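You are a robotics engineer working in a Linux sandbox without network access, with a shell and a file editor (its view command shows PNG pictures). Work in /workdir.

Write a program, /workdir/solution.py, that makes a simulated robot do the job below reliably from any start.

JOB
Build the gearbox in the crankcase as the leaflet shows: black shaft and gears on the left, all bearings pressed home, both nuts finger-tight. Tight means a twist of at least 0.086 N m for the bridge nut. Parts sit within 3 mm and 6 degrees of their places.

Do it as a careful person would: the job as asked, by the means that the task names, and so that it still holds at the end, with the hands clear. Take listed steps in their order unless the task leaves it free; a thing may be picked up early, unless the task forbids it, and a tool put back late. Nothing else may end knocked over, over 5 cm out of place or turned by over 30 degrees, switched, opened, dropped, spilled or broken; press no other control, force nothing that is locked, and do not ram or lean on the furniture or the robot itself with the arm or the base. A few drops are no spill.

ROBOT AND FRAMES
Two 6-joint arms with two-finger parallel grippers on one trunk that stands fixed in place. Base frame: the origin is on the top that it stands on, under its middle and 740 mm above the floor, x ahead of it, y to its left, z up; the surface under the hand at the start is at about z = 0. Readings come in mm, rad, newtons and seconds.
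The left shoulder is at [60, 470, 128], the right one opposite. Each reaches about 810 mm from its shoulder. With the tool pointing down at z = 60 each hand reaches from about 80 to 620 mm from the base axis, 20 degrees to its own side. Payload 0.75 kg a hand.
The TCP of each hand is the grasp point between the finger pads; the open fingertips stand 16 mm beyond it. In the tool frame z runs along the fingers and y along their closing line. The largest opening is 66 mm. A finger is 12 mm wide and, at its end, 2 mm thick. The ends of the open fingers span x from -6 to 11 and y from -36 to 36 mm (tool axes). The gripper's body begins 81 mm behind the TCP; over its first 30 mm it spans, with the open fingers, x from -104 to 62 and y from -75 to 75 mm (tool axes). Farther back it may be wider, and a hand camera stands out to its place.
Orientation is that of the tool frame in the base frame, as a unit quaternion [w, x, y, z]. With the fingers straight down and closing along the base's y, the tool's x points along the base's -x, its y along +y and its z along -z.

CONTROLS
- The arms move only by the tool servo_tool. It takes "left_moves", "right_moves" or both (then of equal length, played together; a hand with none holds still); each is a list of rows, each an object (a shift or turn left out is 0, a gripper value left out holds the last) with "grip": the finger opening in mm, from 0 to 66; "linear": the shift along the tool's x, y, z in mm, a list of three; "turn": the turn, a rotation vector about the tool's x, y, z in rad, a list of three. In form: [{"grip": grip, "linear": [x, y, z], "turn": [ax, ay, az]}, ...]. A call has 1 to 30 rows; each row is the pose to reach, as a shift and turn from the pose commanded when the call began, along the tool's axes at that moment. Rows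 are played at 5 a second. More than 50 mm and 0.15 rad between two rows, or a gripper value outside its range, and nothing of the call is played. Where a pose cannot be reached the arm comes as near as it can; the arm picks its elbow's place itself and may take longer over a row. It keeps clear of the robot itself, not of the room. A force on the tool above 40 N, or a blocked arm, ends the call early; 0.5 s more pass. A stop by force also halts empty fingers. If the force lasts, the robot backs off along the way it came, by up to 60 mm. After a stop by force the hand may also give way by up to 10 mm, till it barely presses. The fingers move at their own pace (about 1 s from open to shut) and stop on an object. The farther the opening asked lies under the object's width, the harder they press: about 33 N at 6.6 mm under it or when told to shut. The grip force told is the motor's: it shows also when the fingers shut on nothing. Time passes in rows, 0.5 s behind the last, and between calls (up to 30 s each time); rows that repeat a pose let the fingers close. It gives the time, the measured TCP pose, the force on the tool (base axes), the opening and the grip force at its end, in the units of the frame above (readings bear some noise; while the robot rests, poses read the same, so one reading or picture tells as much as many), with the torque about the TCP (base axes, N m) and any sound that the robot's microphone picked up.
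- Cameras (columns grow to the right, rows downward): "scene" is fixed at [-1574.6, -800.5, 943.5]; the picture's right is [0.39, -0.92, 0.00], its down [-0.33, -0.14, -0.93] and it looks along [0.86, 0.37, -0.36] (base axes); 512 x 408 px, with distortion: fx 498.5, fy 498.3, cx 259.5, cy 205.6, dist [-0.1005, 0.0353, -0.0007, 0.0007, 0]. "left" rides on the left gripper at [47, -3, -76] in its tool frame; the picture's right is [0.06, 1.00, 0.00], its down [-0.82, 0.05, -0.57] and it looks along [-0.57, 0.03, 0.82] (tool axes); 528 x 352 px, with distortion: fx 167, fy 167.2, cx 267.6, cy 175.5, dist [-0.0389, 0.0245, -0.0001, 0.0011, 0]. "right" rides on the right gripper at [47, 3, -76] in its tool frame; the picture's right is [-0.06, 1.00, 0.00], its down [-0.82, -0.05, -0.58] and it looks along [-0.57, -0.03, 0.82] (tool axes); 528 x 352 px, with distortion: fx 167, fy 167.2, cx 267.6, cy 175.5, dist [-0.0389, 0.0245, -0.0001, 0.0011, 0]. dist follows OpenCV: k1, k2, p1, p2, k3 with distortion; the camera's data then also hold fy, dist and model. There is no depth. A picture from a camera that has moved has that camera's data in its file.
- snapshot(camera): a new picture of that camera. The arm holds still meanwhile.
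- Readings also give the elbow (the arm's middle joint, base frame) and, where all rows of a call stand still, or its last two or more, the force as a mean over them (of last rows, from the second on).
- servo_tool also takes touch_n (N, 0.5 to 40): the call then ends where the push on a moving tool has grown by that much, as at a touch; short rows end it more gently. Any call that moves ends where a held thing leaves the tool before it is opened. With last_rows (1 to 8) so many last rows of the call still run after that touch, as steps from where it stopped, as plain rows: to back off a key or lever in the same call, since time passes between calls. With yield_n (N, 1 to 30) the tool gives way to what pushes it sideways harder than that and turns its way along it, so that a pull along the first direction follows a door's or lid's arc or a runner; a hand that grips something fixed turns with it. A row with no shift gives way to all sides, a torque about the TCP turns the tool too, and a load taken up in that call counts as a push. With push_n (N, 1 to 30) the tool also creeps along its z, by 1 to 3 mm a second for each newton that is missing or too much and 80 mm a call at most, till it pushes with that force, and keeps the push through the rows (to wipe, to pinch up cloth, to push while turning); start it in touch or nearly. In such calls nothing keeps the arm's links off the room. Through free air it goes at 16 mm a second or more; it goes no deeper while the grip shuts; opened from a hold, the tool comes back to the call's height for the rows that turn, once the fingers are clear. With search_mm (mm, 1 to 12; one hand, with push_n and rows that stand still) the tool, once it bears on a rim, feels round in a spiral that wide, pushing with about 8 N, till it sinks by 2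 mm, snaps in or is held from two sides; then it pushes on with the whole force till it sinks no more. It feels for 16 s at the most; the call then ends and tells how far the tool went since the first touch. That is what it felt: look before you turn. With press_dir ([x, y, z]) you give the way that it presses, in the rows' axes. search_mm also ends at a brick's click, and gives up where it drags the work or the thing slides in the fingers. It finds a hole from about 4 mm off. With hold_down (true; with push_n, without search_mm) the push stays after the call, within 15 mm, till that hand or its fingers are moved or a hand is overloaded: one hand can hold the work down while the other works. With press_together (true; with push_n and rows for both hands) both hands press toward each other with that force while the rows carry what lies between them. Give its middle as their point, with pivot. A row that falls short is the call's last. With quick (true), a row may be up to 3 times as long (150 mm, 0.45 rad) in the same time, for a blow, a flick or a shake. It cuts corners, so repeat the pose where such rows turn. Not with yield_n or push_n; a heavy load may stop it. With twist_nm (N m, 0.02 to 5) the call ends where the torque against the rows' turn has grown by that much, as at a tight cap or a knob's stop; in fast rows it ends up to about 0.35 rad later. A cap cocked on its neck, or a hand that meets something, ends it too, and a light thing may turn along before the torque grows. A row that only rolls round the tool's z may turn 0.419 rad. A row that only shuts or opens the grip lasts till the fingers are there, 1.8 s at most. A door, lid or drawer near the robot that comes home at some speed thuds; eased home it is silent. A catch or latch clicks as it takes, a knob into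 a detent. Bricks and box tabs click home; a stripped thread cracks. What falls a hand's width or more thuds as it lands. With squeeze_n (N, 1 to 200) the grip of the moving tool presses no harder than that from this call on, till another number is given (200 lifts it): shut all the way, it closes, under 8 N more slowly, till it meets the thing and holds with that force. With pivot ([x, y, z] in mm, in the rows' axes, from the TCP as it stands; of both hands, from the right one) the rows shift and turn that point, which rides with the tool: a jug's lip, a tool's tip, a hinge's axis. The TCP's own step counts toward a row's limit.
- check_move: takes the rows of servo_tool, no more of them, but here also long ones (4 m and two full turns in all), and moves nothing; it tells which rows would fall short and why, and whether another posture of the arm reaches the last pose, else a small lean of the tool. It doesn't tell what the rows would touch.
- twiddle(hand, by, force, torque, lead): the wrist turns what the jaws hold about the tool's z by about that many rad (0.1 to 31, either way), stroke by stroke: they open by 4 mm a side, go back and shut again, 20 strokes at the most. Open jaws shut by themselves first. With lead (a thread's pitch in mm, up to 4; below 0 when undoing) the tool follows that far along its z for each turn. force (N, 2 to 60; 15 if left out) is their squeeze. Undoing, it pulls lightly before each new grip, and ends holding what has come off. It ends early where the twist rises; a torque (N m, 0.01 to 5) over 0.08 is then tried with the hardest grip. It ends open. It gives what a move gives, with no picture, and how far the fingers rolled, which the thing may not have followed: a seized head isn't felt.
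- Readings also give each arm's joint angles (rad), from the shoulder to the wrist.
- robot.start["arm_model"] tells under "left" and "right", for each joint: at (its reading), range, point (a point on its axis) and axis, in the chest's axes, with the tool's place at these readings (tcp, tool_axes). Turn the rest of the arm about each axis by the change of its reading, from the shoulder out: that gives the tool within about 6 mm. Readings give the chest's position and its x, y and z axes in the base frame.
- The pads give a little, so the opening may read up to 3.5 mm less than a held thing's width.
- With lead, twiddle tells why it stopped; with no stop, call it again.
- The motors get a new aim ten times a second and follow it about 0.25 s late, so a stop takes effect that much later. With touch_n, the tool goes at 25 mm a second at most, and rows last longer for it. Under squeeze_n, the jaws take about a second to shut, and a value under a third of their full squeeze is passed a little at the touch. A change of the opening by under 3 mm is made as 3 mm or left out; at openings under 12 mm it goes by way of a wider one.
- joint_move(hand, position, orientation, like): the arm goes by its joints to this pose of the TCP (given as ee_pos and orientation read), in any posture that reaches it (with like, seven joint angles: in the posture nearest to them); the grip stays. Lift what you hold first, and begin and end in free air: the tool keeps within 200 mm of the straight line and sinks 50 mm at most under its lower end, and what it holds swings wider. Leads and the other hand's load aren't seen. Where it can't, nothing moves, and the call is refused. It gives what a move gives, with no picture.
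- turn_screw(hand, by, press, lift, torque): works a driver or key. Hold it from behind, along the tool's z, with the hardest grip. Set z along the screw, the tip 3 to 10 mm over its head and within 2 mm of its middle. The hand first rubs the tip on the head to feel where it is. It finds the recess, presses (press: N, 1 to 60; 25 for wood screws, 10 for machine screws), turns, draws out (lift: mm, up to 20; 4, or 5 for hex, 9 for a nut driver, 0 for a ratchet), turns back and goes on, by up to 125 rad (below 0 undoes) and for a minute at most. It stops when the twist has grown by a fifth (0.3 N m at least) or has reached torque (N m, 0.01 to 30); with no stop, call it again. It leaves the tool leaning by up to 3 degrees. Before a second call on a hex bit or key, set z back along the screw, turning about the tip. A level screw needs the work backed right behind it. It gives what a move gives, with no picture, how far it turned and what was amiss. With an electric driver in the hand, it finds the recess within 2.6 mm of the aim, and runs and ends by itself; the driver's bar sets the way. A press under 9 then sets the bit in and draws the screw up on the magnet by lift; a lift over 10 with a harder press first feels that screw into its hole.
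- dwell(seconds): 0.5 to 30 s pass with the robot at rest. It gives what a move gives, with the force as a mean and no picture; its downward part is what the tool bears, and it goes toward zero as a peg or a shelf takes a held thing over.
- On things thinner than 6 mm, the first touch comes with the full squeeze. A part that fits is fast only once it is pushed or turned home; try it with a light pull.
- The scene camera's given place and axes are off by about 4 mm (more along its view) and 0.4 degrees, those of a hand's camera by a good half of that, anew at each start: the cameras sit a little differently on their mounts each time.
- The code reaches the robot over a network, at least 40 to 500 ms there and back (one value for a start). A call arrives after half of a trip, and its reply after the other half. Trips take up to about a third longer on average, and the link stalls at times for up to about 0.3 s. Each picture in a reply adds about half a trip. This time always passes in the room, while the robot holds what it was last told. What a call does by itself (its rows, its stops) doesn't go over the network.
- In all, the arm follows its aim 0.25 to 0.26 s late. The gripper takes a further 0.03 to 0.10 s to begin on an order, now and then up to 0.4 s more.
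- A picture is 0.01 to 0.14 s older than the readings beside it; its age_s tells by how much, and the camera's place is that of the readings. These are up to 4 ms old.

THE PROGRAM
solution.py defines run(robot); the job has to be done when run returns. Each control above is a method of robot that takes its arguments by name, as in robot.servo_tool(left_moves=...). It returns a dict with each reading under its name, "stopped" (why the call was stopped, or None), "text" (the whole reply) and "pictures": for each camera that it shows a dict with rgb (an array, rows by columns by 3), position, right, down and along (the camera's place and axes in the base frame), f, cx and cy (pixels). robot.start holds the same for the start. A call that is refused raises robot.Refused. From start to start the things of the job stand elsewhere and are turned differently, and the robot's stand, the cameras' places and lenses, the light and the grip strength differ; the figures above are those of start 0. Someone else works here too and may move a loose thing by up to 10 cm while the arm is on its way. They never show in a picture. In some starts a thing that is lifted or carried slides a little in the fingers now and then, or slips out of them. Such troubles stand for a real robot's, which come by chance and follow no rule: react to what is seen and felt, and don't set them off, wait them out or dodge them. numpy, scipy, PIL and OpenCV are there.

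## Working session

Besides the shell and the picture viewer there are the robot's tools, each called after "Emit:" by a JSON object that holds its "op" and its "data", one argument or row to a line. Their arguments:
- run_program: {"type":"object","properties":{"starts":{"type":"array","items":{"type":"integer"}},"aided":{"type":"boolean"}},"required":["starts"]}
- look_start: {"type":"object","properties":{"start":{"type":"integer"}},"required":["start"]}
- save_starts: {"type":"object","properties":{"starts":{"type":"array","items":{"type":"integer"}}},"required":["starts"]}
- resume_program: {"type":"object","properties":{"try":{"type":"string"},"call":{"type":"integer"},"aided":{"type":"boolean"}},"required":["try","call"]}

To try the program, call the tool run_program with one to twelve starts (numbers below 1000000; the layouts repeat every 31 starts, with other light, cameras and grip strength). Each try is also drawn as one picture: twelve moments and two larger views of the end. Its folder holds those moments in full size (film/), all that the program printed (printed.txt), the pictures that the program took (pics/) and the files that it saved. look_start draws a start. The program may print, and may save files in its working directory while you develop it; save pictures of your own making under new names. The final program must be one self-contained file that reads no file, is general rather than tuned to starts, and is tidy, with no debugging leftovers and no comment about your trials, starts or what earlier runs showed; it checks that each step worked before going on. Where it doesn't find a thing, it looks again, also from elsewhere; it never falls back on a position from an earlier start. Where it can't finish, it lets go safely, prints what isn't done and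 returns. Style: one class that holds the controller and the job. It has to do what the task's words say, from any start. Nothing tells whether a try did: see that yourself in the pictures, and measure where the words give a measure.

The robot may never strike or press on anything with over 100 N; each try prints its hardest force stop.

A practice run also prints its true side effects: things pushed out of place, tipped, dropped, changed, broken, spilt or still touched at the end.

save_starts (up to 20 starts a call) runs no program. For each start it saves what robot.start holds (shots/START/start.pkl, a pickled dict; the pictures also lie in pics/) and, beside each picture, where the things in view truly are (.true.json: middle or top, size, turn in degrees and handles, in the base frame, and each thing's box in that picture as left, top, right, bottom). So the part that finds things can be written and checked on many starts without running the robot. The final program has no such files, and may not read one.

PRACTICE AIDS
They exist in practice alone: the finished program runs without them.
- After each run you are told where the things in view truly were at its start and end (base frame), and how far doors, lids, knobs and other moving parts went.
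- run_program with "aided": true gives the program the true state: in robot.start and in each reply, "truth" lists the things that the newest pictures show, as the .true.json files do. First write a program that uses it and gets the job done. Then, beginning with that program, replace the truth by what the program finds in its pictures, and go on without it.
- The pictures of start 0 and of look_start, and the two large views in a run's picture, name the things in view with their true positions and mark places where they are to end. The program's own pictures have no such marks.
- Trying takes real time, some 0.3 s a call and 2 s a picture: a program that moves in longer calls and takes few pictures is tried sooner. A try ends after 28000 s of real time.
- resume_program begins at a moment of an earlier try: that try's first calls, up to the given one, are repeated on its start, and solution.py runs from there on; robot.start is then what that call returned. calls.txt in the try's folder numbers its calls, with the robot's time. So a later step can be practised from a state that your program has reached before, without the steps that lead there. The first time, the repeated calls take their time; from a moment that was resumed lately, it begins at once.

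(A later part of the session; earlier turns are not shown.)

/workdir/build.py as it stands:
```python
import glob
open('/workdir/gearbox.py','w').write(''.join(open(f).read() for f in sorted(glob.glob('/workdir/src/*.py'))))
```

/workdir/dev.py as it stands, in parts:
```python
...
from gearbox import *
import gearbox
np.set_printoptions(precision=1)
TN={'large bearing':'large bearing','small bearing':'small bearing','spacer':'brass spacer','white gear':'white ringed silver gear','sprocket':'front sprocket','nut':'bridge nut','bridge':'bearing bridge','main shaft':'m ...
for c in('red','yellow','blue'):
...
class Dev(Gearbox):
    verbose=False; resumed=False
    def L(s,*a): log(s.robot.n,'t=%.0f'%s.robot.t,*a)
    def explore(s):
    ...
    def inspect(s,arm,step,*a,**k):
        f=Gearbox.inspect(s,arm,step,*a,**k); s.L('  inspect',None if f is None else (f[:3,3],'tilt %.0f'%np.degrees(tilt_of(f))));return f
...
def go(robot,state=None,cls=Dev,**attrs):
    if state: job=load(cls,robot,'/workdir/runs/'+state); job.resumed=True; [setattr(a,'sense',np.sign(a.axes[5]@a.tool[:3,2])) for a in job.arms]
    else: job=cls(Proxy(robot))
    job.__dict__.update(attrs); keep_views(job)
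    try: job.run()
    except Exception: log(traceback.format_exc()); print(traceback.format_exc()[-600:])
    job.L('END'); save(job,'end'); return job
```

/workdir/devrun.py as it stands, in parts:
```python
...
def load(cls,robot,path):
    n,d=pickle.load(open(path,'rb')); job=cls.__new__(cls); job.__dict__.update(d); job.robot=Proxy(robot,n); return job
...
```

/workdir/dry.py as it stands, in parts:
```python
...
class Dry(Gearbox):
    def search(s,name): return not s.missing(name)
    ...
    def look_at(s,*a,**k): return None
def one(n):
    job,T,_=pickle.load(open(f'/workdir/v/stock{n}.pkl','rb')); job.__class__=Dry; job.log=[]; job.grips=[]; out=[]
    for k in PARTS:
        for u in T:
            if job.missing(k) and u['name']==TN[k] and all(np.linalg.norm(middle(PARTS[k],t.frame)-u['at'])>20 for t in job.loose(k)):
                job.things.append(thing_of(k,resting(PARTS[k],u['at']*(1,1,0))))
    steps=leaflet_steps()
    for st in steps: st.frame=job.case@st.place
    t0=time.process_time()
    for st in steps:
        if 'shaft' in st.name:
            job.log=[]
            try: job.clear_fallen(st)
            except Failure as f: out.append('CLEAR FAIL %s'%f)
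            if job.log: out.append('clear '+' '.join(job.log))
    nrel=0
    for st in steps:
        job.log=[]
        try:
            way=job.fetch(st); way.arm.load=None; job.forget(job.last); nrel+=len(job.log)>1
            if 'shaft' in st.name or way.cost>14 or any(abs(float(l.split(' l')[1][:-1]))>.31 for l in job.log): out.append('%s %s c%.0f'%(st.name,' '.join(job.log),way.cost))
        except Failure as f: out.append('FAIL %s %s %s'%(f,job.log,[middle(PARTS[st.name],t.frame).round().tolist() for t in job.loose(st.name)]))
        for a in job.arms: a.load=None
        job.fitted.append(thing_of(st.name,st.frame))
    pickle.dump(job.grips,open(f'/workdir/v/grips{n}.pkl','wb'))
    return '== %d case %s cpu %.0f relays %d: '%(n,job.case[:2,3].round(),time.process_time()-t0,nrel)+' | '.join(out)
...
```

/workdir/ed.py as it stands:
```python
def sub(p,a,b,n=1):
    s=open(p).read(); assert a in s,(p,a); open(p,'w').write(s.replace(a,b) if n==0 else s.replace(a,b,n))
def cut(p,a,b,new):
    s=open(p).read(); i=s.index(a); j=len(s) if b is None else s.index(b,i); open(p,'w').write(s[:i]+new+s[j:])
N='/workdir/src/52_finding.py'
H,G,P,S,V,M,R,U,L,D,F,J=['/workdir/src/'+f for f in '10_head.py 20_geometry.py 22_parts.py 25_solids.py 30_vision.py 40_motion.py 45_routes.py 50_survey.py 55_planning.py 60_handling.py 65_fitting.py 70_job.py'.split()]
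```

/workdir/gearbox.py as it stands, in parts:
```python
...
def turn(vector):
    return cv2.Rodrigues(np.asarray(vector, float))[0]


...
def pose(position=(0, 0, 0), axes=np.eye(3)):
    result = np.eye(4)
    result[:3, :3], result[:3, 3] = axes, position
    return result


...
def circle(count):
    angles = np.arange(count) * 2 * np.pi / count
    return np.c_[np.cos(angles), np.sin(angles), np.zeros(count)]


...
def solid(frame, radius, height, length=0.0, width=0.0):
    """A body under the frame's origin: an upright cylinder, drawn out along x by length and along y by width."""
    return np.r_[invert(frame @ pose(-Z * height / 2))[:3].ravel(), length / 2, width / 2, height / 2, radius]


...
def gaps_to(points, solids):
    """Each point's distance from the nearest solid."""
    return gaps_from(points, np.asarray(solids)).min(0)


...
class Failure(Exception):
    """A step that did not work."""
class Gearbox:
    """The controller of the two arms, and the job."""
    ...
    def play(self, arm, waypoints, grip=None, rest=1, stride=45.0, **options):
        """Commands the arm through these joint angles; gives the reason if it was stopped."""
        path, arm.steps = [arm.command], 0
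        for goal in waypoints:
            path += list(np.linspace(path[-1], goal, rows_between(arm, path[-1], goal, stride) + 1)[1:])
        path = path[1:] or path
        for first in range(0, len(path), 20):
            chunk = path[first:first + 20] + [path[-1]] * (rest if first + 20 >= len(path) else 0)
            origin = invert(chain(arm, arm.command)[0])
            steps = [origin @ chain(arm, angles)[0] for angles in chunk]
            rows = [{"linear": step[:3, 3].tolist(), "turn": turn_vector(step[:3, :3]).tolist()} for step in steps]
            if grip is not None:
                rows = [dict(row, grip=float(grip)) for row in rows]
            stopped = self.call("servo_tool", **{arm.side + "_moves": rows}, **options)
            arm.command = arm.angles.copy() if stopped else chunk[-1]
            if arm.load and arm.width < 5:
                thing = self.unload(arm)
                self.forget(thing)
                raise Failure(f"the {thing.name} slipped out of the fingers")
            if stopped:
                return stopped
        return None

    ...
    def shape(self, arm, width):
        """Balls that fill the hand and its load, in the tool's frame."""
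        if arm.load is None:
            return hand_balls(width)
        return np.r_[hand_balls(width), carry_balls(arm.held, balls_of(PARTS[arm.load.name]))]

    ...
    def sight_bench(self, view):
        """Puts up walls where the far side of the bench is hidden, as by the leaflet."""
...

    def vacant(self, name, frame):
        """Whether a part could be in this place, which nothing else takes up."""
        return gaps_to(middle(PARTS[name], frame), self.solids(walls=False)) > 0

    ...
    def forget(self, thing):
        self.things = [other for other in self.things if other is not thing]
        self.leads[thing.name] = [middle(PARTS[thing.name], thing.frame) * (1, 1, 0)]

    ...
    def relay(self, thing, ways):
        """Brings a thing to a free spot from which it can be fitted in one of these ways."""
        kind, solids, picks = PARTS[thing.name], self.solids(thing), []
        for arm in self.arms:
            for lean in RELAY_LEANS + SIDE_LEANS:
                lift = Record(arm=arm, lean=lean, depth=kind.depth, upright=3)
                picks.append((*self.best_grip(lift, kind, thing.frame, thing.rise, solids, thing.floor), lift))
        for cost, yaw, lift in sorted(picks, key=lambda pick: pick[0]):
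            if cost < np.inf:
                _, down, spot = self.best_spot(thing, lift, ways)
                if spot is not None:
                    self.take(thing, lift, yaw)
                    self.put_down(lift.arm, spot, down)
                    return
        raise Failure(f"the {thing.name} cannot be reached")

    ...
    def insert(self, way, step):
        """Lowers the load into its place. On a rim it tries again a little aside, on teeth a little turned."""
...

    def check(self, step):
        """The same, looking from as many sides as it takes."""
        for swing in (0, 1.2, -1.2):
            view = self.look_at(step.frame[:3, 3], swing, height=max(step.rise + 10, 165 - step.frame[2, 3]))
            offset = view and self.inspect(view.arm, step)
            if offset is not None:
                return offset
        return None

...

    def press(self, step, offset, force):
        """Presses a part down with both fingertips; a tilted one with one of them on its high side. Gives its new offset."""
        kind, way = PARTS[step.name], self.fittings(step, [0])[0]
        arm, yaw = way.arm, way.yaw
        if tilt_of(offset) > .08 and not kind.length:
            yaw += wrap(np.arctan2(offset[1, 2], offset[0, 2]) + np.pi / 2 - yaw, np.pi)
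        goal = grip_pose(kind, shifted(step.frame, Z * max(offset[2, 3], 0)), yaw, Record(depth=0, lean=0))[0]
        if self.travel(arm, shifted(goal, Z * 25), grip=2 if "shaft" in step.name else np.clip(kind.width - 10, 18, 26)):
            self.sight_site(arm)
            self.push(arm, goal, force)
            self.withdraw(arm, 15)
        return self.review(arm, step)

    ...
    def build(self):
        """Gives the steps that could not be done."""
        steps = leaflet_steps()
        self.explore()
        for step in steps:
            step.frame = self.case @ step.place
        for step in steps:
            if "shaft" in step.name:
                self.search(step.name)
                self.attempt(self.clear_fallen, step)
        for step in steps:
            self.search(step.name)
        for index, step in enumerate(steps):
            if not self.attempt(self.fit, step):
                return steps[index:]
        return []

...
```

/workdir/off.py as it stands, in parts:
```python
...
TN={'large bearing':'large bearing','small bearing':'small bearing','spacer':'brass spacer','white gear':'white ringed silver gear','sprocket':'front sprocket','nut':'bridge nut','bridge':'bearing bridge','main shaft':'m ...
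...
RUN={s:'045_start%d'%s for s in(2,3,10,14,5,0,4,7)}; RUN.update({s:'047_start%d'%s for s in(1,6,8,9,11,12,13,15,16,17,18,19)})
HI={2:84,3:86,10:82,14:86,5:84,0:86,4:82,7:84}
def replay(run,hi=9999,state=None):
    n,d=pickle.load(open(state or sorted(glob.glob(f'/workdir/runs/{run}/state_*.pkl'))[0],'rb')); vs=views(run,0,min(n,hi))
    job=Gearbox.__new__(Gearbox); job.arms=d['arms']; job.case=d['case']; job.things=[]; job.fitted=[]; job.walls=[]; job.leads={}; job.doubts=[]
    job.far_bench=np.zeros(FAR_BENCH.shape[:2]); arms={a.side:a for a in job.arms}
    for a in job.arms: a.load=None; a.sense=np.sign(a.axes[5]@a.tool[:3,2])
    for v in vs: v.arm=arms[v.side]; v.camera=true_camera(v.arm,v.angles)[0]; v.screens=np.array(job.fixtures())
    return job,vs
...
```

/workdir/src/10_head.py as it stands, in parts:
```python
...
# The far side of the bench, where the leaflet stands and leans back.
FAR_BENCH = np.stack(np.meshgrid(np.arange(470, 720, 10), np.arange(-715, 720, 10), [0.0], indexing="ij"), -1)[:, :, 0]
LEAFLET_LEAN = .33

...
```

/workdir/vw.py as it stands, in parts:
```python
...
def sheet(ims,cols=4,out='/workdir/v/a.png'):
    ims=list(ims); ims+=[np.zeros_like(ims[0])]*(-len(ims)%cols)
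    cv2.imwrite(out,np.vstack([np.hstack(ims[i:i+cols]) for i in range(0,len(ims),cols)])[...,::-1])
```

```bash
cd /workdir && cat > t1.py <<'E'
from dry import *
names=set()
ims=[]
for n in range(20):
    job,T,_=pickle.load(open(f'/workdir/v/stock{n}.pkl','rb'))
    for u in T:
        if u['name'] not in TN.values(): names.add(u['name'])
    if n<3: print([(u['name'],u['centre'],u.get('size'),u.get('yaw')) for u in T if u['name'] not in TN.values()])
    m=job.far_bench; im=np.uint8(np.clip(128+m*25,0,255)); im=cv2.cvtColor(cv2.resize(im,None,fx=4,fy=4,interpolation=cv2.INTER_NEAREST),cv2.COLOR_GRAY2RGB)
    hidden = ndimage.binary_opening(m <= 0, np.ones((5, 9)))
    for first in range(0, hidden.shape[1], 4):
        rows = np.flatnonzero(hidden[:, first:first + 4].any(1))
        if len(rows): cv2.line(im,(first*4,rows[0]*4),(first*4+16,rows[0]*4),(255,0,0),1)
    cv2.circle(im,(int((job.case[1,3]+715)*.4),3),3,(0,255,0),-1); cv2.putText(im,str(n),(3,14),0,.5,(255,0,255)); ims.append(im)
print(names); sheet(ims,2)
E
python3 t1.py
```

```text
[('leaflet', [616.0, 138.0, 133.0], [420.0, 193.0, 265.0], -87.0), ('box of nitrile gloves', [656.0, -480.0, 33.0], [215.0, 122.0, 66.0], -95.0)]
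[]
[('leaflet', [561.0, 151.0, 133.0], [420.0, 193.0, 265.0], -87.0)]
{'leaflet', 'box of nitrile gloves', 'peg board', 'thrust washer'}
```

View /workdir/v/a.png

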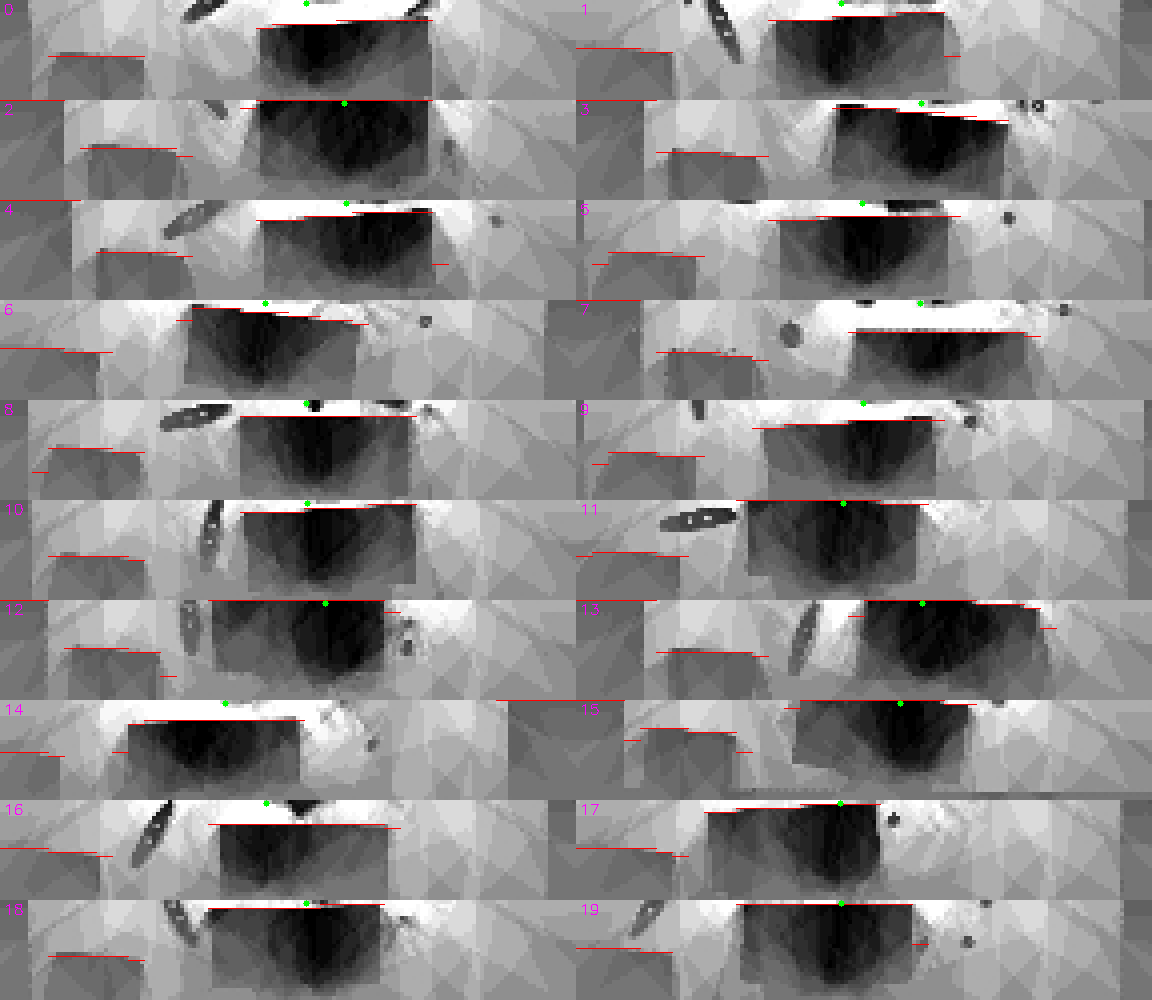

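```bash
cd /workdir && python3 - <<'E'
from ed import *
cut(N,"        hidden = ndimage.binary_opening","\n    def vacant",'''        hidden = ndimage.binary_opening(self.far_bench <= 0, np.ones((4, 17)))
        fronts, self.walls = np.where(hidden.any(0), hidden.argmax(0), -9), []
        for run in np.split(np.arange(len(fronts)), np.flatnonzero(np.abs(np.diff(fronts)) > 3) + 1):
            if len(run) > 8 and fronts[run[0]] >= 0:
                x, y, _ = FAR_BENCH[fronts[run], run].T
                foot = pose((x.mean(), y.mean(), 0), turn(-Z * np.polyfit(y, x, 1)[0]) @ turn(Y * LEAFLET_LEAN))
                self.walls.append(solid(foot @ pose((22, 0, 310)), 5, 310, 55, np.ptp(y) + 5))
''')
sub(H,"np.arange(470, 720, 10)","np.arange(440, 720, 10)")
sub(H,"LEAFLET_LEAN = .33","LEAFLET_LEAN = .38")
E
python3 build.py; cat > t1.py <<'E'
from dry import *
ims=[]
for n in range(20):
    job0,T,D=pickle.load(open(f'/workdir/v/stock{n}.pkl','rb'))
    job,vs=replay(RUN[n],HI.get(n,9999))
    for v in vs: job.sight_bench(v)
    job0.far_bench,job0.walls=job.far_bench,job.walls; pickle.dump((job0,T,D),open(f'/workdir/v/stock{n}.pkl','wb'))
    print(n,[(u['name'],u['centre'],u.get('size')) for u in T if u['name'] in('peg board','thrust washer')],[(u['centre'],u['yaw']) for u in T if u['name']=='leaflet'])
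    m=job.far_bench; im=np.uint8(np.clip(128+m*25,0,255)); im=cv2.cvtColor(cv2.resize(im,None,fx=3,fy=3,interpolation=cv2.INTER_NEAREST),cv2.COLOR_GRAY2RGB)
    P=np.stack(np.meshgrid(np.arange(m.shape[0]*3)/.3+436.7,np.arange(m.shape[1]*3)/.3-718.3,[3.],indexing='ij'),-1)[:,:,0]
    im[np.abs(gaps_to(P,job.walls))<1.7]=(255,0,0)
    cv2.putText(im,str(n),(3,14),0,.5,(255,0,255)); ims.append(im)
sheet(ims,2)
E
python3 t1.py
```

```text
0 [] [([616.0, 138.0, 133.0], -87.0)]
1 [] []
2 [] [([561.0, 151.0, 133.0], -87.0)]
3 [('peg board', [274.0, -925.0, 8.0], [265.0, 44.0, 16.0]), ('thrust washer', [368.0, -925.0, 18.0], [40.0, 40.0, 4.0])] [([589.0, 140.0, 133.0], -97.0)]
4 [] [([598.0, 147.0, 133.0], -86.0)]
5 [] [([601.0, -3.0, 133.0], -89.0)]
6 [] [([599.0, -38.0, 133.0], -96.0)]
7 [] []
8 [] []
9 [] [([613.0, -37.0, 133.0], -87.0)]
10 [] []
11 [] []
12 [] []
13 [] [([562.0, 214.0, 133.0], -95.0)]
14 [] [([609.0, -185.0, 133.0], -89.0)]
15 [] []
16 [] []
17 [] []
18 [] [([572.0, 15.0, 133.0], -89.0)]
19 [] [([566.0, -88.0, 133.0], -90.0)]
```

View /workdir/v/a.png

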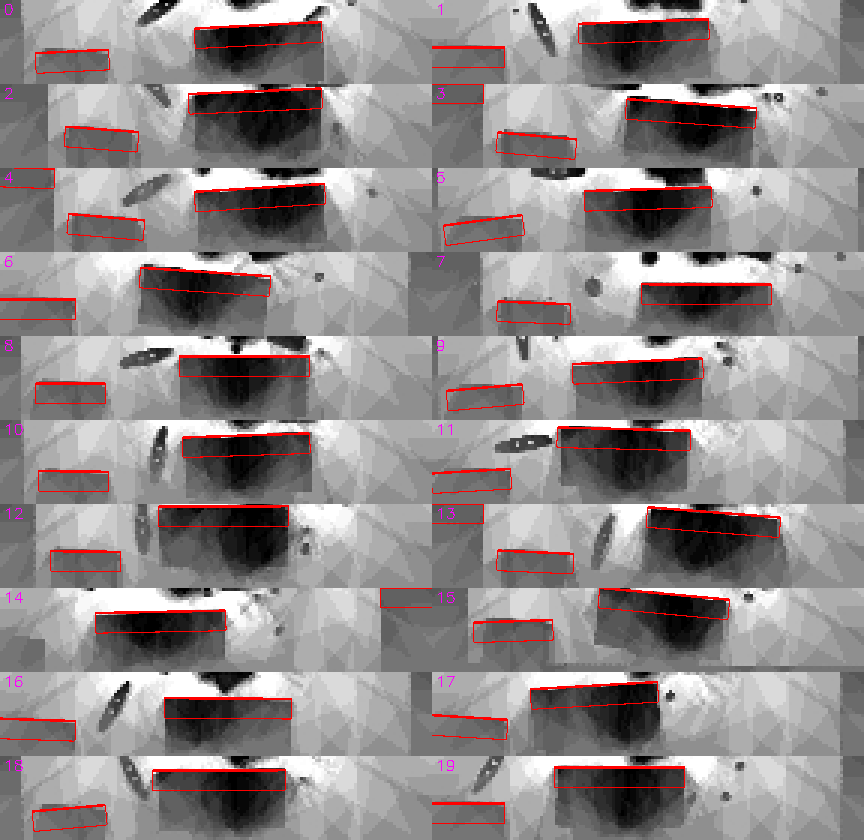

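```bash
cd /workdir && python3 dry.py 12 2 10 19 13 17 | cut -c1-700
```

```text
== 12 case [274.  99.] cpu 14 relays 4: output shaft l(379,246 l0.15) c1 | main shaft l(514,302 l0.60) c3 | white gear l(199,-147 l0.45) c5 | red silver gear r(398,-112 l0.45) c14 | yellow silver gear l(300,-115 l0.45) c9 | blue silver gear r(169,-255 l0.45) c12 | bridge R:r(503,-247 l0.70) l(150,-30 l0.15) c3 | small bearing l(394,586 l0.10) c25 | small bearing l(423,430 l0.00) c24
== 2 case [272. 145.] cpu 16 relays 5: output shaft l(412,324 l0.15) c1 | main shaft l(566,401 l0.60) c4 | white gear l(225,-134 l0.45) c6 | yellow black gear l(111,335 l0.45) c6 | small bearing l(388,587 l0.00) c24 | small bearing l(318,411 l0.00) c24
== 10 case [276.  54.] cpu 13 relays 3: output shaft l(409,227 l0.45) c1 | main shaft l(349,316 l0.15) c2 | spacer l(414,373 l0.00) c15 | spacer R:l(196,508 l-0.35) l(120,240 l0.00) c14 | bridge R:r(546,-193 l0.85) l(150,-30 l0.30) c4 | small bearing l(377,420 l0.10) c26 | small bearing l(285,375 l0.10) c25
== 19 case [278. -52.] cpu 16 relays 4: output shaft l(396,175 l0.60) c3 | main shaft l(560,158 l0.75) c5 | red black gear l(266,169 l0.45) c7 | spacer R:l(568,262 l0.30) r(150,-60 l0.00) c14 | spacer l(147,313 l0.15) c21 | small bearing R:l(464,308 l0.10) r(150,0 l0.10) c25 | small bearing l(338,164 l0.20) c30 | nut R:r(176,-405 l-0.35) l(120,30 l0.00) c11
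== 13 case [274. 151.] cpu 16 relays 5: output shaft l(396,289 l0.00) c1 | main shaft l(404,359 l0.15) c2 | red silver gear R:r(381,95 l0.70) l(120,-60 l0.00) c7 | yellow black gear R:l(116,596 l-0.35) l(300,420 l0.00) c4 | small bearing l(406,544 l0.00) c24 | small bearing l(417,452 l0.00) c24
== 17 case [272. -53.] cpu 17 relays 5: output shaft l(403,129 l0.60) c3 | main shaft l(245,162 l0.60) c3 | red black gear l(89,197 l0.45) c6 | yellow black gear l(90,304 l0.45) c6 | spacer R:l(512,74 l0.70) r(120,-90 l0.00) c15 | small bearing R:l(215,272 l-0.15) r(120,60 l0.10) c25 | small bearing l(157,294 l0.10) c29 | nut R:r(186,-448 l-0.35) l(120,30 l0.00) c11
```

```bash
cd /workdir && python3 - <<'E'
from ed import *
cut(F,"    def check(self, step):","    def press(self",'''    def check(self, step, offset=None):
        """The same, once two views from different sides agree on it."""
        offsets = [] if offset is None else [offset]
        for swing in (1.0, -1.0, 0, 2.0, -2.0):
            view = self.look_at(step.frame[:3, 3], swing, height=max(step.rise + 10, 165 - step.frame[2, 3]))
            offset = view and self.inspect(view.arm, step)
            if offset is not None:
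                if any(abs(offset[2, 3] - other[2, 3]) < 3 for other in offsets):
                    return offset
                offsets.append(offset)
        return None

    def review(self, arm, step):
        """The same for a part that the hand has just left."""
        offset = self.inspect(arm, step)
        if offset is None or "shaft" in step.name:
            offset = self.check(step, offset)
        if offset is None:
            raise Failure(f"the {step.name} does not show in its place")
        return offset

''')
sub(L,'''        raise Failure(f"the {thing.name} cannot be reached")''','''        self.forget(thing)
        raise Failure(f"the {thing.name} cannot be reached")''')
sub(J,'''        for step in steps:
            self.search(step.name)
''','''        for name in dict.fromkeys(step.name for step in steps):
            self.search(name)
''')
sub('dev.py',"    def L(s,*a)","""    cap=2500
    def call(s,*a,**k):
        if s.robot.t>s.cap: raise SystemExit('time cap')
        return Gearbox.call(s,*a,**k)
    def L(s,*a)""")
sub('dev.py',"except Exception:","except (Exception,SystemExit):")
sub('dev.py',"import gearbox\n","import gearbox\ngearbox.ATTEMPTS=4\n")
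E
python3 build.py; cat > solution.py <<'E'
import sys; sys.path.insert(0,'/workdir')
from dev import *
def run(robot): go(robot)
E
df -h /workdir | tail -1
```

```text
/dev/vda        252G  5.6G   76G   7% /
```

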